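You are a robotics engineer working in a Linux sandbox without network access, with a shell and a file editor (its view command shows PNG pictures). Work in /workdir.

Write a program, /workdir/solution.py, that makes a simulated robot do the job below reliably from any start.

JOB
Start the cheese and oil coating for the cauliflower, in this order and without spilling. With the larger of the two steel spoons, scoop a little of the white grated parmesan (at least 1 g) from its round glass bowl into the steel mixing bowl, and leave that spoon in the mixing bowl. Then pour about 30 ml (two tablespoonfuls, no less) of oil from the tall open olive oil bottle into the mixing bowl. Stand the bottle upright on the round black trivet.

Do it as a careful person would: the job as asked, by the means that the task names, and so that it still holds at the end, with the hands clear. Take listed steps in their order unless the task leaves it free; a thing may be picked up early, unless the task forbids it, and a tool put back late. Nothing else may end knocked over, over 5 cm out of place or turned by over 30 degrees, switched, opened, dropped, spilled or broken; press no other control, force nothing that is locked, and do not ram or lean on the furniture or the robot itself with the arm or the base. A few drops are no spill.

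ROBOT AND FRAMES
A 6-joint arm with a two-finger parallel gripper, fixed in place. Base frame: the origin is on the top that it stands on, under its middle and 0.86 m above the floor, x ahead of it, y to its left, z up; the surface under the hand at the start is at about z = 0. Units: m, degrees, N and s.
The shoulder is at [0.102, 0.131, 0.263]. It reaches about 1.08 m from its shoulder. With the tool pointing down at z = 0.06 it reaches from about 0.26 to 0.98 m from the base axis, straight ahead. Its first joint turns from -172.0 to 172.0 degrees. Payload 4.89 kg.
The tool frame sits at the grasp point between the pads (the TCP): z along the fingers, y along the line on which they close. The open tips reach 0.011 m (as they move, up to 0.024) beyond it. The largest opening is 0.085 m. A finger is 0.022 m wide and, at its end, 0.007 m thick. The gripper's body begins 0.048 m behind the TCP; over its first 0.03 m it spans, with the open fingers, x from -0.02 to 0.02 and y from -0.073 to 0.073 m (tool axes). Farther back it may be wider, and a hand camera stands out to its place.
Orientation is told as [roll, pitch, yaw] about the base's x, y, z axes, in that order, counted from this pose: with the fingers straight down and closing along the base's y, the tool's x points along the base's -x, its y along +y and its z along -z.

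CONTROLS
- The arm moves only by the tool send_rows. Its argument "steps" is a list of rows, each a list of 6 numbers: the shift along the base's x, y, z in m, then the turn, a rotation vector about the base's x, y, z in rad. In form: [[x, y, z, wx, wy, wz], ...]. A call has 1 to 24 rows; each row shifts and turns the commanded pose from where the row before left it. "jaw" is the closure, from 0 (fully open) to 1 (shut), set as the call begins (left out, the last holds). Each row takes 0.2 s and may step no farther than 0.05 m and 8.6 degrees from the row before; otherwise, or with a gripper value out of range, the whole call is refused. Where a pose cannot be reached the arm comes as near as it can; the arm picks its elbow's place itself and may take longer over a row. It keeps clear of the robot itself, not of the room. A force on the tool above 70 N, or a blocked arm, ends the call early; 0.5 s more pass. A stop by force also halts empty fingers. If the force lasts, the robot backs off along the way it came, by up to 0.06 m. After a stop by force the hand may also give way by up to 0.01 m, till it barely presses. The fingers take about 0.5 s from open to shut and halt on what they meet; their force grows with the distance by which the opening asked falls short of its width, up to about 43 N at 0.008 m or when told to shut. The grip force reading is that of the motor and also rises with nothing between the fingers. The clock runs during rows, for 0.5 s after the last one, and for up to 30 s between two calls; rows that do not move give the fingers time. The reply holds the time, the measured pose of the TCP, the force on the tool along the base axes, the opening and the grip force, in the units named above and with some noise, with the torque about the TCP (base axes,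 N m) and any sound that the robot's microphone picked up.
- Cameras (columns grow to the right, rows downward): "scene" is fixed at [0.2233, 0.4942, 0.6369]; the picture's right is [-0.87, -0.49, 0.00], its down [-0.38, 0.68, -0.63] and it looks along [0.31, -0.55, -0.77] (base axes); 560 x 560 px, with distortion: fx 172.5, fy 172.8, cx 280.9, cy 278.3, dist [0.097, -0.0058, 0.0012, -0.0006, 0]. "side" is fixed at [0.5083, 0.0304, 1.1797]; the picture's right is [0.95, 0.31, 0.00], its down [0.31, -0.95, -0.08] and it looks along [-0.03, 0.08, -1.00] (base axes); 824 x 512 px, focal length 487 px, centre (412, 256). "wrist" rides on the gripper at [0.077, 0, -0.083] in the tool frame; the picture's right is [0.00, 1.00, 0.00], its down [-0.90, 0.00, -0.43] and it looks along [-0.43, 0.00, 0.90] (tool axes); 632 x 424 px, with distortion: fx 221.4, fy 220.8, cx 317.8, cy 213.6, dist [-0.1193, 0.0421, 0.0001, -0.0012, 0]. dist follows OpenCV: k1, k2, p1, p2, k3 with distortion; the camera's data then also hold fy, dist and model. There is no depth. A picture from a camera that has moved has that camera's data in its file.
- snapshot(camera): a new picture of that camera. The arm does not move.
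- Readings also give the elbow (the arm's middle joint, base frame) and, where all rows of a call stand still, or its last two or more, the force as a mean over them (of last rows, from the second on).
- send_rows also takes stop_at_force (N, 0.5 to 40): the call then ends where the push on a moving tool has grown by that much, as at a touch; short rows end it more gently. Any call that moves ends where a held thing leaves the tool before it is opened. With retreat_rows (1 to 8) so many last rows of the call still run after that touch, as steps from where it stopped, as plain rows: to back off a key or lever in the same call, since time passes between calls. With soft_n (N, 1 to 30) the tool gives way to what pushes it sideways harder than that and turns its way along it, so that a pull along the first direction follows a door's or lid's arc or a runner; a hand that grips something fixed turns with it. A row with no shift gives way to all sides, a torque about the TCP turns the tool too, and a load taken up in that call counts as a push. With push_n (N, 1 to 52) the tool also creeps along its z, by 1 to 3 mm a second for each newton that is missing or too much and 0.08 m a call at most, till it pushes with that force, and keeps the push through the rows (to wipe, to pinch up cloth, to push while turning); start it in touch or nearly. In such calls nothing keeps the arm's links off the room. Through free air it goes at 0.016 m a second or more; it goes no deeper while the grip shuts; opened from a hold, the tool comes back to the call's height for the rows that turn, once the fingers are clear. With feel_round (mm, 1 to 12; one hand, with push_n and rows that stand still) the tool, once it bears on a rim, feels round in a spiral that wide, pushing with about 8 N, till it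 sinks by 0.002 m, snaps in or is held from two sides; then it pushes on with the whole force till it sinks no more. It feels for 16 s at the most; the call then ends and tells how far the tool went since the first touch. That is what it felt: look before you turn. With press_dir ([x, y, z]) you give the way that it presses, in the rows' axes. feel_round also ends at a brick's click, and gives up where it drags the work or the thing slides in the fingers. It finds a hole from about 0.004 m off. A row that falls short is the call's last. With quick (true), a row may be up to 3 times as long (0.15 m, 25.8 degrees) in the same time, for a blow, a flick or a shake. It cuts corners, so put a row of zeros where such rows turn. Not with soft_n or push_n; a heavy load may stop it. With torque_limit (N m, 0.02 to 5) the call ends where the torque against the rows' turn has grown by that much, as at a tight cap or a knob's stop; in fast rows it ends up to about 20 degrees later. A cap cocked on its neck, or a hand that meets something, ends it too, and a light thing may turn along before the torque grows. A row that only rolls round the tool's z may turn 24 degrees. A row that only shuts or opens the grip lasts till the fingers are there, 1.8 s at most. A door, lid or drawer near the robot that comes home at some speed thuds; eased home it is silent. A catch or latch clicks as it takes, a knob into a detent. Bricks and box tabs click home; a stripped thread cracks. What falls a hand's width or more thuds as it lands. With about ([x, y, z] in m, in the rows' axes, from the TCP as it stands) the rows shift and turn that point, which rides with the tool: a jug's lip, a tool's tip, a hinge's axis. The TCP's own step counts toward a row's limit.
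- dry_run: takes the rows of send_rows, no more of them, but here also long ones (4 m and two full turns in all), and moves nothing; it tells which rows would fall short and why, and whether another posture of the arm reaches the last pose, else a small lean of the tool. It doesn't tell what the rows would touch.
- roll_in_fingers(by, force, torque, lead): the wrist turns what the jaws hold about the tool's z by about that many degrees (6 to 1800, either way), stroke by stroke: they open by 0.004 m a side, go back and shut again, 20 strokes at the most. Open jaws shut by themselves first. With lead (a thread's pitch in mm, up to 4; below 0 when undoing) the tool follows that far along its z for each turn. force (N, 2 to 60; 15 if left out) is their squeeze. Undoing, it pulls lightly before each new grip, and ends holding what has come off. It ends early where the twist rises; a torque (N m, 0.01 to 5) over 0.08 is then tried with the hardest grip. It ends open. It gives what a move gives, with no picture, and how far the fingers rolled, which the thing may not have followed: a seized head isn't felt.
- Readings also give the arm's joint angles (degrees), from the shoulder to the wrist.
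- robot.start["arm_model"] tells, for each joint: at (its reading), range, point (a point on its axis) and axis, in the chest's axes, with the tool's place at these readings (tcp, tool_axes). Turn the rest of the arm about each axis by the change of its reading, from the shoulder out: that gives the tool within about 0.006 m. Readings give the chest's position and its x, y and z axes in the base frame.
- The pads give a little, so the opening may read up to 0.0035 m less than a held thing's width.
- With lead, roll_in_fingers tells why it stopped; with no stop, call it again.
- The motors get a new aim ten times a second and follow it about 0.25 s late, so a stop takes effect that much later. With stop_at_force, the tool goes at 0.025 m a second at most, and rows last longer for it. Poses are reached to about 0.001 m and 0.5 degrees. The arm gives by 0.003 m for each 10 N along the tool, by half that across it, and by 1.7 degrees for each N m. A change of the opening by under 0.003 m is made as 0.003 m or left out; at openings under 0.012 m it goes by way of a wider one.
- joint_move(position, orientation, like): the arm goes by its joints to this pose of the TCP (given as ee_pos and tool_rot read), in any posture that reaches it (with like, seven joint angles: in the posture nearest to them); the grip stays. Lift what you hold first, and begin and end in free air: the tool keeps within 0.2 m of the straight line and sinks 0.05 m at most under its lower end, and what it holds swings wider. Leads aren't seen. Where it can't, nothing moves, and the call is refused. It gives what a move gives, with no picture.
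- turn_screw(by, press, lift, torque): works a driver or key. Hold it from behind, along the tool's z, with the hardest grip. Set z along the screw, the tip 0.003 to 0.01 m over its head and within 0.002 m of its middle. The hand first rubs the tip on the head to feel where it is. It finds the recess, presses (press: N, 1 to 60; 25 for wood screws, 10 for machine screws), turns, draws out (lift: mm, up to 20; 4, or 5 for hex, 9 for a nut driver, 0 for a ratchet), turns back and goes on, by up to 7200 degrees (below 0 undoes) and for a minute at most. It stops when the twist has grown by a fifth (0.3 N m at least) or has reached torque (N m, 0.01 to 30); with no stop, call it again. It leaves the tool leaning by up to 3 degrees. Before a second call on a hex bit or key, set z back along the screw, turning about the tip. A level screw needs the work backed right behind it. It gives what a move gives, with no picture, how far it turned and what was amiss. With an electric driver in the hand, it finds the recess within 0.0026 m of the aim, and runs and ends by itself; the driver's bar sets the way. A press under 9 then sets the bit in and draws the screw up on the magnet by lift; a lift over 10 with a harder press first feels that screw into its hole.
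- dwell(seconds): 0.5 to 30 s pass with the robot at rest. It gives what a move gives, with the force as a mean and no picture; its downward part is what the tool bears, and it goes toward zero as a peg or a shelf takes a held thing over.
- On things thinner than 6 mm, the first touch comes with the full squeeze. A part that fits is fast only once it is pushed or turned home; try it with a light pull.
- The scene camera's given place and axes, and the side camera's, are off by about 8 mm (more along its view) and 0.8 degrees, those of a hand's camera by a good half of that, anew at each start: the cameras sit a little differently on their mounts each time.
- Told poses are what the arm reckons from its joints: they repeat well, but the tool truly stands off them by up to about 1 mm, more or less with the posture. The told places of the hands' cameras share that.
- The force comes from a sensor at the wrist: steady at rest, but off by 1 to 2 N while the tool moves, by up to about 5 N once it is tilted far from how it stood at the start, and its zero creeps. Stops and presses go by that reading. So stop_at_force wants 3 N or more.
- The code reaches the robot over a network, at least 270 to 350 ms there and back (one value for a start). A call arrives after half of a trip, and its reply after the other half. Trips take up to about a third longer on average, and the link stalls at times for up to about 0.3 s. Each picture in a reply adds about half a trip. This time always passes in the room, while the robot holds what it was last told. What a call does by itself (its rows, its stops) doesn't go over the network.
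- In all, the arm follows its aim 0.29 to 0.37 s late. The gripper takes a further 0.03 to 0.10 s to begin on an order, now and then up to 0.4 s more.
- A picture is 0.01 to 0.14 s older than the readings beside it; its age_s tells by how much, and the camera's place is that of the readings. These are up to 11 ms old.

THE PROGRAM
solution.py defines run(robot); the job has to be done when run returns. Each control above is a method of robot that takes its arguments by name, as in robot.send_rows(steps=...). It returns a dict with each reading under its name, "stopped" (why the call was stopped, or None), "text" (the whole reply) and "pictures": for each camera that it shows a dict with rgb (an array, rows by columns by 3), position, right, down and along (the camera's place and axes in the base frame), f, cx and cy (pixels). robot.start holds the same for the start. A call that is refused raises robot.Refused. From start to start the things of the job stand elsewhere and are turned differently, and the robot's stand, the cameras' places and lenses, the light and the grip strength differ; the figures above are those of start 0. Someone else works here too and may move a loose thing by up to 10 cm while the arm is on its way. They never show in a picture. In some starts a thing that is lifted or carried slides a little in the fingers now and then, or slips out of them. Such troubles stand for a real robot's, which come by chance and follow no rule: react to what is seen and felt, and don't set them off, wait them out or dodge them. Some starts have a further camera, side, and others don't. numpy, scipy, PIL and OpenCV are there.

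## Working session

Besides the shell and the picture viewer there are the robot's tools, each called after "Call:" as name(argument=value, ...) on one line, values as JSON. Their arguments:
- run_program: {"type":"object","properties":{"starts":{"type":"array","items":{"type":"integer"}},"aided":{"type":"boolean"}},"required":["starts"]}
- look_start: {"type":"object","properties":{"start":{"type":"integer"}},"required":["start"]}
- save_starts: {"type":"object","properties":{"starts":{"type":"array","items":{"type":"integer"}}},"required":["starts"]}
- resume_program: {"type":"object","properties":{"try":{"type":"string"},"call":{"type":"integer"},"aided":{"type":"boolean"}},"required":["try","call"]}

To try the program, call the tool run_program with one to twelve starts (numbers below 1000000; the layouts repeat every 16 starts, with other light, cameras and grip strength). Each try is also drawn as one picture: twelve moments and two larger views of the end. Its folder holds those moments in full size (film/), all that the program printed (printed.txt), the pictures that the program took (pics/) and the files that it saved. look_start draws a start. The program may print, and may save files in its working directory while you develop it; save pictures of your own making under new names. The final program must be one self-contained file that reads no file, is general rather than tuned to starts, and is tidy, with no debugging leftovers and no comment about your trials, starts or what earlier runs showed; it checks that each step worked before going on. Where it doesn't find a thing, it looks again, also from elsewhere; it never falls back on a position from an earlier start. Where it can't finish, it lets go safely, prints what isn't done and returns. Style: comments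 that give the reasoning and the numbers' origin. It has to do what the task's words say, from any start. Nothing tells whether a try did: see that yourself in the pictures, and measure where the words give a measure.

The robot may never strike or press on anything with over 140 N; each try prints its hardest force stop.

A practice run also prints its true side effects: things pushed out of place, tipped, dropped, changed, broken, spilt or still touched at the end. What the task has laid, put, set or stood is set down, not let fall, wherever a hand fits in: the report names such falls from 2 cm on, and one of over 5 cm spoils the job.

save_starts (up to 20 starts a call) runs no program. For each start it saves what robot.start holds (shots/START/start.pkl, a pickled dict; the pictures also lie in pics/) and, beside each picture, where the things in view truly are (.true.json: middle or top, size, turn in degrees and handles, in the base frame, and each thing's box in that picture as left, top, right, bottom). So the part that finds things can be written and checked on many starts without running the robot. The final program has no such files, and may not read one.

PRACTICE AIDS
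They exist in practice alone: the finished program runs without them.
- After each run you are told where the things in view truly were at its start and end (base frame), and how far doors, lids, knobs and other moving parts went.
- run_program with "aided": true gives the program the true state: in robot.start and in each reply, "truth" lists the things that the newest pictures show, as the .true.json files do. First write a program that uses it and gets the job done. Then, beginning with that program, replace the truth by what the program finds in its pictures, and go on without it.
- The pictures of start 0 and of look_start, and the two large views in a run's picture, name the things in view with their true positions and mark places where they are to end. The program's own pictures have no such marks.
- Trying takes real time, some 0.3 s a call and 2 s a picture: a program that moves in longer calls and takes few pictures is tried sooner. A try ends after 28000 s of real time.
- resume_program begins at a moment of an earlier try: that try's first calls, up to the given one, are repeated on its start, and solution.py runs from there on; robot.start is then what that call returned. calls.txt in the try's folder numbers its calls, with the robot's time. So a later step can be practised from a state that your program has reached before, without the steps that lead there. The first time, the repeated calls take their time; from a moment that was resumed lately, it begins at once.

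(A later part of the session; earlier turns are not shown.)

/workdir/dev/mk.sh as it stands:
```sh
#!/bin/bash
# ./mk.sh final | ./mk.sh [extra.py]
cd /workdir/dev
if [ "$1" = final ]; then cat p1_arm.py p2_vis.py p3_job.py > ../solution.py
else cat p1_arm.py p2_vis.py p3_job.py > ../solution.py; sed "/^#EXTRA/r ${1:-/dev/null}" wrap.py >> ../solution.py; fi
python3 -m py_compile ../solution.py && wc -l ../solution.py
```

```bash
cd /workdir/dev; sed -n 1,360p p2_vis.py
```

```text
# ---------------------------------------------------------------- pictures

def blur(image, sigma):
    return cv2.GaussianBlur(image, (0, 0), sigma)


def box(xs, ys, zs):
    return np.array([[x, y, z] for x in xs for y in ys for z in zs], float)


def hand_parts(opening):
    """Convex parts of the hand that show in its camera, as corner points in the tool frame."""
    parts = [box((-0.02, 0.033), (-0.036, 0.036), (-0.07, -0.058))]
    for side in (-1, 1):
        pad = side * (opening / 2 + np.array([-0.001, 0.009]))
        parts.append(box((-0.012, 0.012), pad, (-0.03, TIP_REACH - 1.7 * opening ** 2)))
        parts.append(np.vstack([box((-0.019, 0.019), pad + side * np.array([-0.002, 0.014]), (-0.03,)),
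                                box((-0.019, 0.019), (side * 0.01, side * 0.07), (-0.07,))]))
    return parts


class View:
    """One picture of the hand camera. Its place is the told one, corrected by the shared mount."""

    def __init__(self, picture, mount, tool, blocking, softness=0.7):
        self.rgb = picture['rgb'].astype(np.float32)
        self.grey = np.log(self.rgb.mean(2) + 10)         # in logs, contrast does not depend on the light
        self.white = max(np.percentile(self.rgb.min(2), 99.5), 170)
        axes = np.column_stack([picture['right'], picture['down'], picture['along']])
        self.told = pose(picture['position'], Rotation.from_matrix(axes).as_matrix())
        self.focal = np.array([picture['f'], picture.get('fy', picture['f'])])
        self.middle = np.array([picture['cx'], picture['cy']])
        self.lens = picture.get('dist', np.zeros(5))
        self.mount, self.tool = mount, tool
        self.slopes = cv2.merge([cv2.Sobel(blur(self.grey, softness), cv2.CV_32F, *order, scale=softness / 5.6)
                                 for order in ((1, 0), (0, 1))])
        self.free = self.free_of([apply(tool, part) for part in blocking])

    @property
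    def camera(self):
        return self.told @ self.mount

    def pixels(self, points):
        """Column and row of base-frame points, by OpenCV's lens model."""
        camera = self.camera
        seen = (points - camera[:3, 3]) @ camera[:3, :3]
        depth = np.maximum(seen[..., 2], 0.2 * np.abs(seen[..., :2]).max(-1) + 1e-6)   # behind means far outside
        x, y = seen[..., 0] / depth, seen[..., 1] / depth
        r2 = np.minimum(x * x + y * y, 5.0)               # the picture's corners lie at about 3
        k1, k2, p1, p2, k3 = self.lens
        gain = 1 + r2 * (k1 + r2 * (k2 + r2 * k3))
        bent = [x * gain + 2 * p1 * x * y + p2 * (r2 + 2 * x * x), y * gain + p1 * (r2 + 2 * y * y) + 2 * p2 * x * y]
        return (np.stack(bent, -1) * self.focal + self.middle).astype(np.float32)

    def free_of(self, parts):
        """A picture that is 1 where none of these convex parts is in the way."""
        blocked = np.zeros(self.grey.shape, np.uint8)
        for corners in parts:
            edges = corners[:, None, None] + np.linspace(0, 1, 5)[:, None] * (corners[None] - corners[:, None])[:, :, None]
            cv2.fillConvexPoly(blocked, cv2.convexHull(self.pixels(edges).reshape(-1, 2).astype(np.int32)), 1)
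        blocked[[0, -1]] = blocked[:, [0, -1]] = 1
        return 1 - cv2.dilate(blocked, np.ones((7, 7))).astype(np.float32)


def read(image, pixels):
    """The image's values at an array of pixel places; 0 outside."""
    rows = pixels.reshape(-1, pixels.shape[-2], 2)
    parts = [cv2.remap(image, rows[at:at + 30000], None, cv2.INTER_LINEAR) for at in range(0, len(rows), 30000)]
    return np.concatenate(parts).reshape(pixels.shape[:-1] + image.shape[2:])


def level_grid(centre, half, step):
    """Points of a level square round the centre; columns run along x and rows along y."""
    ticks = np.arange(-round(half / step), round(half / step) + 1) * step
    return centre + ticks[None, :, None] * X + ticks[:, None, None] * Y


def table_ties(views, centre):
    """Patches of the table's grain that two views share, as (view, view, ray, ray) in camera axes."""
    step, patch, slack = 0.0015, 16, 10                   # 5 cm patches may be 15 mm apart
    grid = level_grid(flat(centre), 0.75, step)
    maps = []
    for view in views:
        pixels, eye = view.pixels(grid), view.camera[:3, 3]
        grain = read(view.grey, pixels)
        usable = (read(view.free, pixels) > 0.99) & (np.linalg.norm(grid - flat(eye), axis=2) < 1.3 * eye[2])
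        maps.append((np.tanh((blur(grain, 1.2) - blur(grain, 6)) / 0.05),
                     cv2.erode(usable.astype(np.uint8), np.ones((49, 49)), borderValue=0)))
    ties, wide = [], patch + slack
    for i, j in combinations(range(len(views)), 2):
        (first, usable), (second, usable_too) = maps[i], maps[j]
        for row, column in 24 * np.argwhere((usable & usable_too)[::24, ::24]):
            if min(row, column) < wide or max(row, column) >= len(grid) - wide:
                continue
            match = cv2.matchTemplate(second[row - wide:row + wide + 1, column - wide:column + wide + 1],
                                      first[row - patch:row + patch + 1, column - patch:column + patch + 1],
                                      cv2.TM_CCOEFF_NORMED)
            _, best, _, (u, v) = cv2.minMaxLoc(match)
            if best < 0.5 or not (0 < u < 2 * slack and 0 < v < 2 * slack):
                continue
            m = match[v - 1:v + 2, u - 1:u + 2]
            twist = (m[0, 0] + m[2, 2] - m[0, 2] - m[2, 0]) / 4
            curve = np.array([[m[1, 0] + m[1, 2] - 2 * best, twist], [twist, m[0, 1] + m[2, 1] - 2 * best]])
            if np.linalg.eigvalsh(curve)[1] > -0.02:      # a mere line fixes one direction only
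                continue
            offset = [u - slack, v - slack] - np.linalg.solve(curve, [m[1, 2] - m[1, 0], m[2, 1] - m[0, 1]]) / 2
            point = grid[row, column]
            ties.append((i, j, apply(np.linalg.inv(views[i].camera), point),
                         apply(np.linalg.inv(views[j].camera), point + flat(offset * step))))
    return ties


def calibrate(views, mount):
    """Set the mount's error (some 5 mm and half a degree) so that the views agree on the table top.

    Returns the number of patches that then agree within a millimetre.
    """
    told = np.array([view.told for view in views])
    error, agreeing = np.zeros(6), 0
    for _ in range(2):
        ties = table_ties(views, told[:, :3, 3].mean(0))
        if len(ties) < 30:
            break
        first, second, first_ray, second_ray = map(np.array, zip(*ties))

        def misses(error):
            cameras = told @ pose(error[:3], Rotation.from_rotvec(error[3:]).as_matrix())
            spots = []
            for which, rays in ((first, first_ray), (second, second_ray)):
                eye, ray = cameras[which, :3, 3], np.einsum('nij,nj->ni', cameras[which, :3, :3], rays)
                spots.append(eye[:, :2] - ray[:, :2] * eye[:, 2:] / ray[:, 2:])
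            # The last terms keep the error near its stated size where the views leave it open.
            return np.concatenate([1000 * (spots[0] - spots[1]).ravel(), error / 0.01])

        for scale in (3, 1, 0.5):                         # mm; things on the table and the floor are outliers
            error = least_squares(misses, error, loss='cauchy', f_scale=scale, x_scale=0.01).x
        mount[:] = pose(error[:3], Rotation.from_rotvec(error[3:]).as_matrix())
        agreeing = np.sum(np.linalg.norm(misses(error)[:-6].reshape(-1, 2), axis=1) < 1)
    return agreeing


# ---------------------------------------------------------------- the things' shapes

def strokes(points, length):
    """A polyline cut into even strokes of about that length: an array [stroke, end, xyz]."""
    way = np.concatenate([[0], np.cumsum(np.linalg.norm(np.diff(points, axis=0), axis=1))])
    marks = np.linspace(0, way[-1], max(2, round(way[-1] / length) + 1))
    points = np.column_stack([np.interp(marks, way, column) for column in points.T])
    return np.stack([points[:-1], points[1:]], 1)


def ring(radius, height):
    return strokes(radius * heading(np.linspace(0, 360, 91)) + height * UP, radius / 10)


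# All sizes are measured in close pictures of the things. Each thing's origin is on the table under its middle.
BOWL_RADIUS, BOWL_HEIGHT = 0.080, 0.078
GLASS_RADIUS, GLASS_HEIGHT, HEAP_RADIUS, HEAP_HEIGHT = 0.053, 0.044, 0.038, 0.022
TRIVET_RADIUS, TRIVET_HEIGHT = 0.090, 0.018
CAULIFLOWER_RADIUS, CAULIFLOWER_HEIGHT = 0.085, 0.11
RIMS = {'mixing bowl': ring(BOWL_RADIUS, BOWL_HEIGHT),
        'parmesan': np.vstack([ring(GLASS_RADIUS - 0.001, GLASS_HEIGHT), ring(HEAP_RADIUS, HEAP_HEIGHT)]),
        'trivet': ring(TRIVET_RADIUS - 0.001, TRIVET_HEIGHT - 0.002)}

# The large spoon as it lies, handle to tip: place along it, half width, height of the edge.
# The teaspoon is a quarter shorter, so this outline does not fit it.
SPOON_EDGE = np.array([[-95.5, 0, 2], [-94, 3.4, 2], [-91, 5.7, 2], [-85, 6, 2], [-65, 5.7, 3], [-45, 4.9, 6], [-20, 3.6, 11],
                       [0, 2.6, 14], [18, 2.1, 16], [30, 2.9, 16], [33, 4.9, 15], [36, 8.9, 15], [40, 13, 15],
                       [45, 16.2, 14], [50, 18.1, 14], [56, 19.4, 14], [62, 19.8, 14], [68, 19.5, 14], [74, 18.3, 14],
                       [80, 16.2, 14], [85, 13.4, 14], [90, 9.4, 14], [93, 6.2, 14], [94.5, 3.4, 14], [94.7, 0, 14]]) / 1000
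SPOON = strokes(np.vstack([SPOON_EDGE, SPOON_EDGE[-2::-1] * [1, -1, 1]]), 0.004)
SPOON_HANDLE, SPOON_BOWL = SPOON[SPOON[:, 0, 0] < 0.03], SPOON[SPOON[:, 0, 0] >= 0.03]
SPOON_FRONT = strokes(np.vstack([SPOON_EDGE[8:], SPOON_EDGE[-2:7:-1] * [1, -1, 1]]), 0.002)    # what shows of it when held
SPOON_TIP = SPOON_EDGE[-1]
ROCKED = 15                                   # degrees: it also comes to rest rolled this far to either side
# How it rests with its handle on a bowl's rim: the tip's m past the middle and over the table, and the pitch.
LEANING = {'mixing bowl': (0.02, 0.008, 43), 'parmesan': (0.015, 0.018, 22)}
# No edges are expected 13 mm beside the spoon or in line with it; ribs and long edges fail that.
ROUND_SPOON = np.vstack([strokes(SPOON_EDGE[3:-4] * [1, side, 1] + side * 0.013 * Y, 0.008) for side in (-1, 1)]
                        + [strokes(np.array([[0.105, side, 0], [0.135, side, 0]]) * [end, 0.004, 1], 0.008)
                           for side in (-1, 1) for end in (-1, 1)])

# The bottle, foot to mouth: height, half width across the flats, radius of the corners.
BOTTLE_SHAPE = np.array([[4, 29.7, 11], [186, 29.7, 11], [194, 29.4, 11], [202, 27.6, 11], [212, 21.9, 12],
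                         [222, 16.6, 15], [230, 13.4, 13.4], [286, 13.4, 13.4]]) / 1000
BOTTLE_HEIGHT, BOTTLE_WALL, MOUTH_RADIUS, LABEL_TOP = 0.288, 0.0023, 0.0105, 0.167


def on_spoon(along):
    """The point of the spoon's midline at that place."""
    return np.array([along, 0, np.interp(along, SPOON_EDGE[:, 0], SPOON_EDGE[:, 2])])


def spoon_at(centre, azimuth, ahead, height, pitch):
    """The spoon's pose with its tip that far ahead of the centre and that high, pitched tip down."""
    axes = turn(UP, azimuth) @ turn(Y, pitch)
    return pose(flat(centre) + ahead * heading(azimuth) + height * UP - axes @ SPOON_TIP, axes)


def bottle_section(height, normal):
    """The point of the bottle's rounded square at a height where its wall faces that way (radians)."""
    half, corner = (np.interp(height, BOTTLE_SHAPE[:, 0], BOTTLE_SHAPE[:, k]) for k in (1, 2))
    return np.stack(np.broadcast_arrays(*[(half - corner) * np.sign(part) + corner * part
                                          for part in (np.cos(normal), np.sin(normal))], height), -1)


def bottle_hollow(height, across):
    """How far the bottle's inside reaches to either side of a point in its middle plane."""
    half, corner = (np.interp(height, BOTTLE_SHAPE[:, 0], BOTTLE_SHAPE[:, k]) - BOTTLE_WALL for k in (1, 2))
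    into_corner = np.maximum(np.abs(across) - half + corner, 0)
    return (half - corner + np.sqrt(np.maximum(corner ** 2 - into_corner ** 2, 0))) * (np.abs(across) < half)


def bottle_outline(view, poses):
    """The bottle's two side contours as this view sees them, for each pose."""
    heights = np.concatenate([np.arange(4, 180, 11), np.arange(180, 236, 3), np.arange(236, 287, 8)]) / 1000
    eye = np.einsum('nji,nj->ni', poses[:, :3, :3], view.camera[:3, 3] - poses[:, :3, 3])[:, None]
    bearing, distance = np.arctan2(eye[..., 1], eye[..., 0]), np.hypot(eye[..., 0], eye[..., 1])
    sides = []
    for side in (-1, 1):
        normal = bearing + side * np.pi / 2 + 0 * heights
        for _ in range(3):                    # the contour lies where the wall's tangent plane meets the eye
            facing = np.stack([np.cos(normal), np.sin(normal), 0 * normal], -1)
            low, high = ((bottle_section(heights + by, normal) * facing).sum(-1) for by in (-0.003, 0.003))
            reach = (low + high) / 2 + (high - low) / 0.006 * (eye[..., 2] - heights)
            normal = bearing + side * np.arccos(np.clip(reach / distance, -1, 1))
        contour = bottle_section(heights, normal)
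        sides.append(np.stack([contour[:, :-1], contour[:, 1:]], 2))
    return np.einsum('nij,nsej->nsei', poses[:, :3, :3], np.concatenate(sides, 1)) + poses[:, None, None, :3, 3]


# What each thing blocks of the picture when it is held (convex parts), and balls that wrap it.
HIDES = {'spoon': [box((-0.095, 0.035), (-0.007, 0.007), (0, 0.016)), SPOON_BOWL[::3, 0] * [1.05, 1.15, 1.3]],
         'bottle': [bottle_section(np.array(heights)[:, None], np.radians(np.arange(15, 360, 30))).reshape(-1, 3)
                    for heights in ((0.0, 0.19, 0.202, 0.228), (0.228, BOTTLE_HEIGHT))]}
WRAPS = {'spoon': np.array([[*on_spoon(along), 0.012 if along < 0.04 else 0.02]
                            for along in (-0.088, -0.06, -0.035, -0.01, 0.02, 0.05, 0.078)]),
         'bottle': np.array([[0, 0, height, radius] for height, radius in (
             (0.025, 0.04), (0.07, 0.04), (0.11, 0.04), (0.15, 0.04), (0.19, 0.036), (0.225, 0.022), (0.255, 0.017),
             (0.28, 0.017))])}


# ---------------------------------------------------------------- matching shapes to pictures

FAINT = 0.03                                  # slope of the log brightness per pixel that wood grain reaches


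def edge_match(view, outline):
    """For each stroke, how well an edge of the picture runs along it (-1 to 1), and whether it is seen."""
    ends = view.pixels(outline)
    middle, along = ends.mean(-2), ends[..., 1, :] - ends[..., 0, :]
    along /= np.linalg.norm(along, axis=-1, keepdims=True) + 1e-6
    slope = read(view.slopes, middle)
    across = slope[..., 0] * along[..., 1] - slope[..., 1] * along[..., 0]
    lengthwise = (slope * along).sum(-1)
    return (np.abs(across) - np.abs(lengthwise)) / (np.hypot(across, lengthwise) + 2 * FAINT), read(view.free, middle)


def outline_score(views, outline, enough=0.6):
    """Mean edge match of outlines [..., stroke, end, xyz], which may be given as a function of the view.

    It is cut where less than enough of an outline shows, for a mostly hidden one proves little.
    """
    total = seen = 0
    for view in views:
        match, free = edge_match(view, outline(view) if callable(outline) else outline)
        total, seen = total + (match * free).mean(-1), seen + free.mean(-1)
    return total / np.maximum(seen, enough)


def moves(rows, pivot=(0, 0, 0)):
    """Poses for rows of x, y, z, azimuth, pitch and roll; the turns are about the pivot."""
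    T = np.tile(np.eye(4), (len(rows), 1, 1))
    T[:, :3, :3] = Rotation.from_euler('ZYX', rows[:, 3:], degrees=True).as_matrix()
    T[:, :3, 3] = rows[:, :3] + pivot - T[:, :3, :3] @ pivot
    return T


def all_moves(x=0, y=0, z=0, azimuth=0, pitch=0, roll=0, pivot=(0, 0, 0)):
    """The moves for every combination of these values."""
    return moves(np.stack(np.meshgrid(x, y, z, azimuth, pitch, roll), -1).reshape(-1, 6), pivot)


def placed(poses, outline):
    return np.einsum('nij,sej->nsei', poses[:, :3, :3], outline) + poses[:, None, None, :3, 3]


def fit(score, start, slack, pivot=(0, 0, 0), rounds=9):
    """The pose near start with the best score, and that score. The score takes many poses at once.

    Slack gives the likely shifts (m) and turns about the pivot (degrees) in the thing's own axes.
    Each round tries a cloud of poses and shrinks it, so that near false peaks are passed over.
    """
    random = np.random.default_rng(0)
    best, spread = np.zeros(6), np.array(slack, float)
    for _ in range(rounds):
        rows = best + spread * np.vstack([np.zeros(6), random.normal(size=(40 * np.count_nonzero(slack), 6))])
        poses = start @ moves(rows, pivot)
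        scores = score(poses)
        best, spread = rows[np.argmax(scores)], 0.68 * spread
    return poses[np.argmax(scores)], scores.max()


def fit_best(score, poses, slack, pivot=(0, 0, 0), rounds=9):
    """The best fit that starts from one of the five most promising poses."""
    return best_of(fit(score, T, slack, pivot, rounds) for T in poses[np.argsort(-score(poses))[:5]])


def ranked(hits):
    """Tuples that end in a score, best first; equal ones keep their order."""
    return sorted(hits, key=lambda hit: -hit[-1])


def best_of(hits):
    return ranked(hits)[0]


def from_above(views, grid, measure):
    """Mean over the views of measure(view, pixels) on a level grid. Near, steep views count most."""
    total = weight = 0
    for view in views:
        pixels, offset = view.pixels(grid), view.camera[:3, 3] - grid
        sharpness = offset[..., 2] / (offset * offset).sum(-1)        # pixels per metre, but for a factor
        steep = np.hypot(offset[..., 0], offset[..., 1]) < 2 * offset[..., 2]
        share = read(view.free, pixels) * steep * sharpness ** 2
        total, weight = total + share * measure(view, pixels), weight + share
    return total / np.maximum(weight, 1e-6)


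def edge_direction(view, pixels):
    """Edges as complex numbers with twice their angle, so that dark-to-light equals light-to-dark."""
    down, right = np.gradient(blur(read(view.grey, pixels), 0.8))
    slope = right + 1j * down
    return slope ** 2 / (np.abs(slope) ** 2 + FAINT ** 2)


def whiteness(view, pixels):
    """1 for white food, 0 for what is less than half as bright in its weakest colour."""
    return np.clip((read(view.rgb, pixels).min(-1) / view.white - 0.5) / 0.3, 0, 1)


def stands_out(view, pixels, step):
    """1 where the picture differs from the median colour round it: on small things, not along big edges."""
    colour = (45 * np.log(read(view.rgb, pixels) + 10)).astype(np.uint8)
    usual = cv2.medianBlur(colour, 2 * round(0.035 / step) + 1)
    return np.tanh(np.abs(colour - usual.astype(np.float32)).max(-1) / 45 / 0.2)


def gather(image, points, step, weights=1.0):
    """Weighted mean of a level grid's image over these points, with their origin at each cell."""
    cells = np.round(points[:, 1::-1] / step).astype(int)
    half = np.abs(cells).max()
    kernel = np.zeros((2 * half + 1,) * 2, np.float32)
    np.add.at(kernel, tuple(cells.T + half), weights / len(cells))
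    return cv2.filter2D(image.astype(np.float32), -1, kernel, borderType=cv2.BORDER_CONSTANT)


def band(inner, outer):
```

```bash
cd /workdir/dev; ./mk.sh
```

```text
1910 ../solution.py
```

Call:
run_program(starts=[336,337,338,339,340,341,342,343,344,345,346,347], aided=true)

```text
start 336: the program ran to its end; ended at 375 s after 192 calls; force stops 0; side effects: none; picture: runs/027_start336/film.png
truly, at the start (base frame, m): spoon middle [0.63, -0.067, 0.009], turned -167.0 degrees; parmesan bowl middle [0.193, 0.34, 0.022], turned 0.0 degrees; small mixing bowl middle [0.411, -0.087, 0.039], turned -88.0 degrees; olive oil bottle middle [0.868, -0.128, 0.144], turned -15.0 degrees; trivet middle [0.65, 0.171, 0.009], turned -89.0 degrees; glass oil cup middle [0.451, 0.328, 0.022], turned 0.0 degrees; butter pat middle [0.335, 0.332, 0.016]; butter bowl middle [0.319, 0.33, 0.021], turned 0.0 degrees; butter pat middle [0.311, 0.354, 0.022]; butter pat middle [0.307, 0.319, 0.011]; pepper dish middle [0.348, 0.138, 0.012], turned 0.0 degrees; seasoning dish middle [0.468, 0.132, 0.012], turned -1.0 degrees; salt dish middle [0.24, 0.14, 0.012], turned -1.0 degrees; garlic dish middle [0.587, 0.326, 0.012], turned -3.0 degrees
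truly, at the end (base frame, m): spoon middle [0.422, -0.149, 0.066], turned 101.0 degrees; parmesan bowl middle [0.193, 0.34, 0.022], turned 0.0 degrees; small mixing bowl middle [0.411, -0.087, 0.039], turned -88.0 degrees; olive oil bottle middle [0.651, 0.17, 0.162], turned 7.0 degrees; trivet middle [0.65, 0.171, 0.009], turned -89.0 degrees; seasoning dish middle [0.468, 0.132, 0.012], turned -1.0 degrees; garlic dish middle [0.587, 0.326, 0.012], turned -3.0 degrees; glass oil cup middle [0.451, 0.328, 0.022], turned 0.0 degrees; pepper dish middle [0.348, 0.138, 0.012], turned 0.0 degrees; butter pat middle [0.335, 0.332, 0.016]; butter bowl middle [0.319, 0.33, 0.021], turned 0.0 degrees; butter pat middle [0.307, 0.319, 0.011]; butter pat middle [0.311, 0.354, 0.022]; salt dish middle [0.24, 0.14, 0.012], turned -1.0 degrees; teaspoon middle [0.83, 0.125, 0.007], turned 4.0 degrees; lid middle [0.86, -0.05, 0.01], turned 0.0 degrees
truly, parts that move: dial turns from 0 (shut) to 355 (open) degrees: 0 at the start, 0 to 0 on the way, 0 at the end

start 337: the program ran to its end; ended at 318 s after 184 calls; force stops 0; side effects: none; picture: runs/027_start337/film.png
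truly, at the start (base frame, m): spoon middle [0.376, -0.484, 0.009], turned -54.0 degrees; parmesan bowl middle [0.377, 0.103, 0.022], turned -45.0 degrees; small mixing bowl middle [0.21, -0.305, 0.039], turned -33.0 degrees; olive oil bottle middle [0.659, -0.671, 0.144], turned -125.0 degrees; trivet middle [0.533, -0.329, 0.009], turned -46.0 degrees; seasoning dish middle [0.424, -0.238, 0.012], turned -46.0 degrees; glass oil cup middle [0.551, -0.086, 0.022], turned -45.0 degrees; garlic dish middle [0.645, -0.184, 0.012], turned -47.0 degrees; pepper dish middle [0.344, -0.149, 0.012], turned -45.0 degrees; butter pat middle [0.472, -0.002, 0.016]; butter bowl middle [0.459, 0.008, 0.021], turned -45.0 degrees; butter pat middle [0.442, 0.008, 0.011]; butter pat middle [0.47, 0.031, 0.022]; salt dish middle [0.269, -0.071, 0.012], turned -46.0 degrees
truly, at the end (base frame, m): spoon middle [0.167, -0.308, 0.058], turned 0.0 degrees; parmesan bowl middle [0.377, 0.103, 0.022], turned -45.0 degrees; small mixing bowl middle [0.21, -0.305, 0.039], turned -33.0 degrees; olive oil bottle middle [0.528, -0.318, 0.162], turned -126.0 degrees; trivet middle [0.533, -0.329, 0.009], turned -46.0 degrees; seasoning dish middle [0.424, -0.238, 0.012], turned -46.0 degrees; pepper dish middle [0.344, -0.149, 0.012], turned -45.0 degrees; glass oil cup middle [0.551, -0.086, 0.022], turned -45.0 degrees; garlic dish middle [0.645, -0.184, 0.012], turned -47.0 degrees; salt dish middle [0.269, -0.071, 0.012], turned -46.0 degrees; butter bowl middle [0.459, 0.008, 0.021], turned -45.0 degrees; teaspoon middle [0.675, -0.498, 0.007], turned -41.0 degrees; lid middle [0.573, -0.643, 0.01], turned -45.0 degrees
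truly, parts that move: dial turns from 0 (shut) to 355 (open) degrees: 0 at the start, 0 to 0 on the way, 0 at the end
Trying again: the fingers shut to 0 mm, which is not the spoon

start 338: the program ran to its end; ended at 360 s after 198 calls; force stops 0; side effects: none; picture: runs/027_start338/film.png
truly, at the start (base frame, m): spoon middle [0.544, -0.626, 0.009], turned -9.0 degrees; parmesan bowl middle [0.624, -0.003, 0.022], turned -45.0 degrees; small mixing bowl middle [0.457, -0.372, 0.039], turned 106.0 degrees; olive oil bottle middle [0.781, -0.69, 0.144], turned 121.0 degrees; trivet middle [0.779, -0.429, 0.009], turned 46.0 degrees
truly, at the end (base frame, m): spoon middle [0.408, -0.36, 0.06], turned -11.0 degrees; parmesan bowl middle [0.624, -0.003, 0.022], turned -45.0 degrees; small mixing bowl middle [0.457, -0.372, 0.039], turned 106.0 degrees; olive oil bottle middle [0.78, -0.428, 0.162], turned 149.0 degrees; trivet middle [0.779, -0.429, 0.009], turned 46.0 degrees; seasoning dish middle [0.672, -0.344, 0.012], turned -46.0 degrees; pepper dish middle [0.591, -0.255, 0.012], turned -45.0 degrees; glass oil cup middle [0.799, -0.192, 0.022], turned -45.0 degrees; garlic dish middle [0.893, -0.29, 0.012], turned -47.0 degrees; salt dish middle [0.517, -0.177, 0.012], turned -46.0 degrees; butter pat middle [0.72, -0.108, 0.016]; butter bowl middle [0.706, -0.098, 0.021], turned -45.0 degrees; butter pat middle [0.69, -0.097, 0.011]; butter pat middle [0.718, -0.075, 0.022]; teaspoon middle [0.923, -0.604, 0.007], turned -41.0 degrees; lid middle [0.821, -0.749, 0.01], turned -45.0 degrees
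Trying again: the bottle has slid in the fingers

start 339: the program ran to its end; ended at 356 s after 198 calls; force stops 0; side effects: none; picture: runs/027_start339/film.png
truly, at the start (base frame, m): spoon middle [0.908, -0.067, 0.009], turned -124.0 degrees; parmesan bowl middle [0.493, 0.39, 0.022], turned 0.0 degrees; small mixing bowl middle [0.658, -0.027, 0.039], turned -74.0 degrees; olive oil bottle middle [1.06, 0.032, 0.144], turned 116.0 degrees; trivet middle [0.916, 0.211, 0.009], turned -99.0 degrees; cauliflower middle [0.345, 0.376, 0.052], turned 0.0 degrees
truly, at the end (base frame, m): spoon middle [0.642, -0.067, 0.058], turned 72.0 degrees; parmesan bowl middle [0.493, 0.39, 0.022], turned 0.0 degrees; small mixing bowl middle [0.658, -0.027, 0.039], turned -74.0 degrees; olive oil bottle middle [0.914, 0.211, 0.162], turned 104.0 degrees; trivet middle [0.916, 0.211, 0.009], turned -99.0 degrees; seasoning dish middle [0.768, 0.182, 0.012], turned -1.0 degrees; pepper dish middle [0.648, 0.188, 0.012], turned 0.0 degrees; glass oil cup middle [0.751, 0.378, 0.022], turned 0.0 degrees; garlic dish middle [0.887, 0.376, 0.012], turned -3.0 degrees; salt dish middle [0.54, 0.19, 0.012], turned -1.0 degrees; butter pat middle [0.635, 0.382, 0.016]; butter bowl middle [0.619, 0.38, 0.021], turned 0.0 degrees; butter pat middle [0.607, 0.369, 0.011]; butter pat middle [0.611, 0.404, 0.022]; teaspoon middle [1.13, 0.175, 0.007], turned 4.0 degrees; lid middle [1.16, 0.0, 0.01], turned 0.0 degrees
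truly, parts that move: dial turns from 0 (shut) to 355 (open) degrees: 0 at the start, 0 to 0 on the way, 0 at the end
Trying again: the fingers shut to 0 mm, which is not the spoon

start 340: the program ran to its end; ended at 322 s after 175 calls; force stops 0; side effects: none; picture: runs/027_start340/film.png
truly, at the start (base frame, m): spoon middle [0.585, -0.069, 0.009], turned 131.0 degrees; parmesan bowl middle [0.193, 0.34, 0.022], turned 0.0 degrees; small mixing bowl middle [0.368, -0.121, 0.039], turned 150.0 degrees; olive oil bottle middle [0.847, 0.051, 0.144], turned -124.0 degrees; trivet middle [0.66, 0.19, 0.009], turned 0.0 degrees; glass oil cup middle [0.451, 0.328, 0.022], turned 0.0 degrees; butter pat middle [0.311, 0.354, 0.022]; butter pat middle [0.335, 0.332, 0.016]; butter bowl middle [0.319, 0.33, 0.021], turned 0.0 degrees; butter pat middle [0.307, 0.319, 0.011]; garlic dish middle [0.587, 0.326, 0.012], turned -3.0 degrees; pepper dish middle [0.348, 0.138, 0.012], turned 0.0 degrees; seasoning dish middle [0.468, 0.132, 0.012], turned -1.0 degrees; salt dish middle [0.24, 0.14, 0.012], turned -1.0 degrees; oven glove middle [0.239, 0.571, 0.014], turned 2.0 degrees
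truly, at the end (base frame, m): spoon middle [0.321, -0.162, 0.066], turned 41.0 degrees; parmesan bowl middle [0.193, 0.34, 0.022], turned 0.0 degrees; small mixing bowl middle [0.368, -0.121, 0.039], turned 150.0 degrees; olive oil bottle middle [0.656, 0.19, 0.162], turned -73.0 degrees; trivet middle [0.66, 0.19, 0.009], turned 0.0 degrees; seasoning dish middle [0.474, 0.133, 0.012], turned -8.0 degrees; garlic dish middle [0.587, 0.326, 0.012], turned -3.0 degrees; glass oil cup middle [0.451, 0.328, 0.022], turned 0.0 degrees; pepper dish middle [0.334, 0.138, 0.012], turned -11.0 degrees; butter pat middle [0.335, 0.332, 0.016]; teaspoon middle [0.83, 0.125, 0.007], turned 4.0 degrees; butter bowl middle [0.319, 0.33, 0.021], turned 0.0 degrees; butter pat middle [0.307, 0.319, 0.011]; salt dish middle [0.24, 0.14, 0.012], turned -1.0 degrees; butter pat middle [0.311, 0.354, 0.022]; lid middle [0.86, -0.05, 0.01], turned 0.0 degrees
Trying again: the held thing has slipped

start 341: the program ran to its end; ended at 300 s after 155 calls; force stops 0; side effects: none; picture: runs/027_start341/film.png
truly, at the start (base frame, m): spoon middle [0.684, -0.072, 0.009], turned -80.0 degrees; parmesan bowl middle [0.193, 0.34, 0.022], turned 0.0 degrees; small mixing bowl middle [0.384, -0.039, 0.039], turned 8.0 degrees; olive oil bottle middle [0.853, 0.034, 0.144], turned 14.0 degrees; trivet middle [0.66, 0.19, 0.009], turned 0.0 degrees; seasoning dish middle [0.468, 0.132, 0.012], turned -1.0 degrees; pepper dish middle [0.348, 0.138, 0.012], turned 0.0 degrees
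truly, at the end (base frame, m): spoon middle [0.358, -0.086, 0.061], turned 63.0 degrees; parmesan bowl middle [0.193, 0.34, 0.022], turned 0.0 degrees; small mixing bowl middle [0.384, -0.039, 0.039], turned 8.0 degrees; olive oil bottle middle [0.663, 0.195, 0.162], turned 17.0 degrees; trivet middle [0.66, 0.19, 0.009], turned 0.0 degrees; seasoning dish middle [0.468, 0.132, 0.012], turned -1.0 degrees; garlic dish middle [0.587, 0.326, 0.012], turned -3.0 degrees; pepper dish middle [0.348, 0.138, 0.012], turned 0.0 degrees; glass oil cup middle [0.451, 0.328, 0.022], turned 0.0 degrees; butter pat middle [0.335, 0.332, 0.016]; butter bowl middle [0.319, 0.33, 0.021], turned 0.0 degrees; teaspoon middle [0.83, 0.125, 0.007], turned 4.0 degrees; butter pat middle [0.307, 0.319, 0.011]; salt dish middle [0.24, 0.14, 0.012], turned -1.0 degrees; butter pat middle [0.311, 0.354, 0.022]; lid middle [0.86, -0.05, 0.01], turned 0.0 degrees

start 342: the program ran to its end; ended at 361 s after 214 calls; force stops 0; side effects: none; picture: runs/027_start342/film.png
truly, at the start (base frame, m): spoon middle [0.597, -0.006, 0.009], turned -119.0 degrees; parmesan bowl middle [0.193, 0.34, 0.022], turned 0.0 degrees; small mixing bowl middle [0.383, -0.104, 0.039], turned -71.0 degrees; olive oil bottle middle [0.845, 0.032, 0.144], turned -105.0 degrees; trivet middle [0.66, 0.19, 0.009], turned 0.0 degrees; glass oil cup middle [0.451, 0.328, 0.022], turned 0.0 degrees; seasoning dish middle [0.468, 0.132, 0.012], turned -1.0 degrees; pepper dish middle [0.348, 0.138, 0.012], turned 0.0 degrees; butter pat middle [0.335, 0.332, 0.016]; butter bowl middle [0.319, 0.33, 0.021], turned 0.0 degrees; garlic dish middle [0.587, 0.326, 0.012], turned -3.0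 degrees; butter pat middle [0.311, 0.354, 0.022]; butter pat middle [0.307, 0.319, 0.011]; salt dish middle [0.24, 0.14, 0.012], turned -1.0 degrees
truly, at the end (base frame, m): spoon middle [0.35, -0.139, 0.059], turned 37.0 degrees; parmesan bowl middle [0.193, 0.34, 0.022], turned 0.0 degrees; small mixing bowl middle [0.383, -0.104, 0.039], turned -71.0 degrees; olive oil bottle middle [0.659, 0.192, 0.162], turned -73.0 degrees; trivet middle [0.66, 0.19, 0.009], turned 0.0 degrees; seasoning dish middle [0.468, 0.132, 0.012], turned -1.0 degrees; garlic dish middle [0.587, 0.326, 0.012], turned -3.0 degrees; pepper dish middle [0.348, 0.138, 0.012], turned 0.0 degrees; glass oil cup middle [0.451, 0.328, 0.022], turned 0.0 degrees; butter pat middle [0.335, 0.332, 0.016]; butter bowl middle [0.319, 0.33, 0.021], turned 0.0 degrees; teaspoon middle [0.83, 0.125, 0.007], turned 4.0 degrees; butter pat middle [0.307, 0.319, 0.011]; salt dish middle [0.24, 0.14, 0.012], turned -1.0 degrees; butter pat middle [0.311, 0.354, 0.022]; lid middle [0.86, -0.05, 0.01], turned 0.0 degrees
Trying again: no pose of the arm has room for the next move

start 343: the program ran to its end; ended at 313 s after 165 calls; force stops 0; side effects: none; picture: runs/027_start343/film.png
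truly, at the start (base frame, m): spoon middle [0.7, -0.605, 0.009], turned -97.0 degrees; parmesan bowl middle [0.66, -0.038, 0.022], turned -45.0 degrees; small mixing bowl middle [0.448, -0.487, 0.039], turned 83.0 degrees; olive oil bottle middle [0.79, -0.723, 0.144], turned 108.0 degrees; trivet middle [0.884, -0.474, 0.009], turned -45.0 degrees
truly, at the end (base frame, m): spoon middle [0.474, -0.454, 0.058], turned -124.0 degrees; parmesan bowl middle [0.66, -0.038, 0.022], turned -45.0 degrees; small mixing bowl middle [0.448, -0.487, 0.039], turned 83.0 degrees; olive oil bottle middle [0.884, -0.472, 0.162], turned 132.0 degrees; trivet middle [0.884, -0.474, 0.009], turned -45.0 degrees; garlic dish middle [0.928, -0.326, 0.012], turned -48.0 degrees; glass oil cup middle [0.834, -0.228, 0.022], turned -45.0 degrees; seasoning dish middle [0.707, -0.38, 0.012], turned -46.0 degrees; pepper dish middle [0.627, -0.29, 0.012], turned -45.0 degrees; butter pat middle [0.755, -0.143, 0.016]; butter bowl middle [0.741, -0.133, 0.021], turned -45.0 degrees; butter pat middle [0.725, -0.133, 0.011]; butter pat middle [0.753, -0.111, 0.022]; salt dish middle [0.552, -0.212, 0.012], turned -46.0 degrees; teaspoon middle [0.958, -0.64, 0.007], turned -41.0 degrees; potted succulent middle [1.212, -0.225, 0.071], turned -45.0 degrees
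truly, parts that move: dial turns from 0 (shut) to 355 (open) degrees: 0 at the start, 0 to 0 on the way, 0 at the end

start 344: the program ran to its end; ended at 304 s after 163 calls; force stops 0; side effects: none; picture: runs/027_start344/film.png
truly, at the start (base frame, m): spoon middle [0.885, -0.063, 0.009], turned 45.0 degrees; parmesan bowl middle [0.495, 0.321, 0.022], turned 180.0 degrees; small mixing bowl middle [0.664, -0.049, 0.039], turned 127.0 degrees; olive oil bottle middle [1.035, -0.063, 0.144], turned -114.0 degrees; trivet middle [0.948, 0.185, 0.009], turned -179.0 degrees
truly, at the end (base frame, m): spoon middle [0.779, -0.048, 0.057], turned 131.0 degrees; parmesan bowl middle [0.495, 0.321, 0.022], turned 180.0 degrees; small mixing bowl middle [0.752, -0.014, 0.039], turned 128.0 degrees; olive oil bottle middle [0.95, 0.186, 0.162], turned -79.0 degrees; trivet middle [0.948, 0.185, 0.009], turned -179.0 degrees; seasoning dish middle [0.768, 0.182, 0.012], turned -1.0 degrees; garlic dish middle [0.887, 0.376, 0.012], turned -3.0 degrees; pepper dish middle [0.648, 0.188, 0.012], turned 0.0 degrees; glass oil cup middle [0.751, 0.378, 0.022], turned 0.0 degrees; butter pat middle [0.635, 0.382, 0.016]; butter bowl middle [0.619, 0.38, 0.021], turned 0.0 degrees; butter pat middle [0.607, 0.369, 0.011]; salt dish middle [0.54, 0.19, 0.012], turned -1.0 degrees; butter pat middle [0.611, 0.404, 0.022]; teaspoon middle [1.13, 0.175, 0.007], turned 4.0 degrees; lid middle [1.16, 0.0, 0.01], turned 0.0 degrees

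start 345: the program ran to its end; ended at 291 s after 161 calls; force stops 0; side effects: none; picture: runs/027_start345/film.png
truly, at the start (base frame, m): spoon middle [0.648, -0.491, 0.009], turned -65.0 degrees; parmesan bowl middle [0.624, -0.003, 0.022], turned -45.0 degrees; small mixing bowl middle [0.468, -0.371, 0.039], turned 25.0 degrees; olive oil bottle middle [0.729, -0.735, 0.144], turned -122.0 degrees; trivet middle [0.849, -0.438, 0.009], turned -45.0 degrees; pepper dish middle [0.591, -0.255, 0.012], turned -45.0 degrees; salt dish middle [0.517, -0.177, 0.012], turned -46.0 degrees; seasoning dish middle [0.672, -0.344, 0.012], turned -46.0 degrees; butter pat middle [0.69, -0.098, 0.011]; butter bowl middle [0.706, -0.098, 0.021], turned -45.0 degrees; butter pat middle [0.719, -0.108, 0.016]; butter pat middle [0.718, -0.075, 0.022]; glass oil cup middle [0.799, -0.193, 0.022], turned -45.0 degrees
truly, at the end (base frame, m): spoon middle [0.483, -0.417, 0.059], turned 108.0 degrees; parmesan bowl middle [0.624, -0.003, 0.022], turned -45.0 degrees; small mixing bowl middle [0.468, -0.371, 0.039], turned 25.0 degrees; olive oil bottle middle [0.847, -0.436, 0.162], turned -111.0 degrees; trivet middle [0.849, -0.438, 0.009], turned -45.0 degrees; seasoning dish middle [0.672, -0.344, 0.012], turned -46.0 degrees; garlic dish middle [0.893, -0.29, 0.012], turned -48.0 degrees; glass oil cup middle [0.799, -0.193, 0.022], turned -45.0 degrees; pepper dish middle [0.591, -0.255, 0.012], turned -45.0 degrees; butter pat middle [0.719, -0.108, 0.016]; butter bowl middle [0.706, -0.098, 0.021], turned -45.0 degrees; butter pat middle [0.69, -0.098, 0.011]; butter pat middle [0.718, -0.075, 0.022]; salt dish middle [0.517, -0.177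, 0.012], turned -46.0 degrees; teaspoon middle [0.923, -0.605, 0.007], turned -41.0 degrees; lid middle [0.82, -0.75, 0.01], turned -45.0 degrees
truly, parts that move: dial turns from 0 (shut) to 355 (open) degrees: 0 at the start, 0 to 0 on the way, 0 at the end

start 346: the program ran to its end; ended at 320 s after 179 calls; force stops 0; side effects: none; picture: runs/027_start346/film.png
truly, at the start (base frame, m): spoon middle [0.451, -0.52, 0.009], turned 20.0 degrees; parmesan bowl middle [0.377, 0.103, 0.022], turned -45.0 degrees; small mixing bowl middle [0.216, -0.286, 0.039], turned 167.0 degrees; olive oil bottle middle [0.637, -0.677, 0.144], turned 61.0 degrees; trivet middle [0.601, -0.332, 0.009], turned -45.0 degrees; butter pat middle [0.47, 0.031, 0.022]; butter bowl middle [0.459, 0.008, 0.021], turned -45.0 degrees; butter pat middle [0.472, -0.002, 0.016]; glass oil cup middle [0.551, -0.086, 0.022], turned -45.0 degrees; butter pat middle [0.442, 0.008, 0.011]; pepper dish middle [0.344, -0.149, 0.012], turned -45.0 degrees; garlic dish middle [0.645, -0.184, 0.012], turned -47.0 degrees; oven glove middle [0.573, 0.235, 0.014], turned -43.0 degrees; salt dish middle [0.269, -0.071, 0.012], turned -46.0 degrees; seasoning dish middle [0.424, -0.238, 0.012], turned -46.0 degrees; cauliflower middle [0.262, 0.198, 0.052], turned -45.0 degrees
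truly, at the end (base frame, m): spoon middle [0.173, -0.289, 0.057], turned 7.0 degrees; parmesan bowl middle [0.377, 0.103, 0.022], turned -45.0 degrees; small mixing bowl middle [0.216, -0.286, 0.039], turned 167.0 degrees; olive oil bottle middle [0.606, -0.331, 0.162], turned 28.0 degrees; trivet middle [0.601, -0.332, 0.009], turned -45.0 degrees; garlic dish middle [0.645, -0.184, 0.012], turned -47.0 degrees; seasoning dish middle [0.424, -0.238, 0.012], turned -46.0 degrees; glass oil cup middle [0.551, -0.086, 0.022], turned -45.0 degrees; pepper dish middle [0.344, -0.149, 0.012], turned -45.0 degrees; butter pat middle [0.472, -0.002, 0.016]; butter bowl middle [0.459, 0.008, 0.021], turned -45.0 degrees; butter pat middle [0.442, 0.008, 0.011]; butter pat middle [0.47, 0.031, 0.022]; salt dish middle [0.269, -0.071, 0.012], turned -46.0 degrees; teaspoon middle [0.675, -0.498, 0.007], turned -41.0 degrees; potted succulent middle [0.929, -0.083, 0.071], turned -45.0 degrees
truly, parts that move: dial turns from 0 (shut) to 355 (open) degrees: 0 at the start, 0 to 0 on the way, 0 at the end
Trying again: the fingers shut to 0 mm, which is not the spoon

start 347: the program ran to its end; ended at 316 s after 169 calls; force stops 0; side effects: none; picture: runs/027_start347/film.png
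truly, at the start (base frame, m): spoon middle [0.639, -0.529, 0.009], turned -123.0 degrees; parmesan bowl middle [0.66, -0.038, 0.022], turned -45.0 degrees; small mixing bowl middle [0.51, -0.398, 0.039], turned 73.0 degrees; olive oil bottle middle [0.727, -0.789, 0.144], turned -28.0 degrees; trivet middle [0.884, -0.473, 0.009], turned -45.0 degrees
truly, at the end (base frame, m): spoon middle [0.537, -0.364, 0.057], turned -125.0 degrees; parmesan bowl middle [0.66, -0.038, 0.022], turned -45.0 degrees; small mixing bowl middle [0.51, -0.398, 0.039], turned 73.0 degrees; olive oil bottle middle [0.877, -0.47, 0.162], turned -29.0 degrees; trivet middle [0.884, -0.473, 0.009], turned -45.0 degrees; seasoning dish middle [0.707, -0.379, 0.012], turned -46.0 degrees; garlic dish middle [0.928, -0.325, 0.012], turned -47.0 degrees; glass oil cup middle [0.834, -0.228, 0.022], turned -45.0 degrees; pepper dish middle [0.627, -0.29, 0.012], turned -45.0 degrees; butter pat middle [0.755, -0.143, 0.016]; butter bowl middle [0.742, -0.133, 0.021], turned -45.0 degrees; butter pat middle [0.725, -0.133, 0.011]; salt dish middle [0.552, -0.212, 0.012], turned -46.0 degrees; butter pat middle [0.753, -0.11, 0.022]; teaspoon middle [0.958, -0.64, 0.007], turned -41.0 degrees; lid middle [0.856, -0.785, 0.01], turned -45.0 degrees
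truly, parts that move: dial turns from 0 (shut) to 355 (open) degrees: 0 at the start, 0 to 0 on the way, 0 at the end
```

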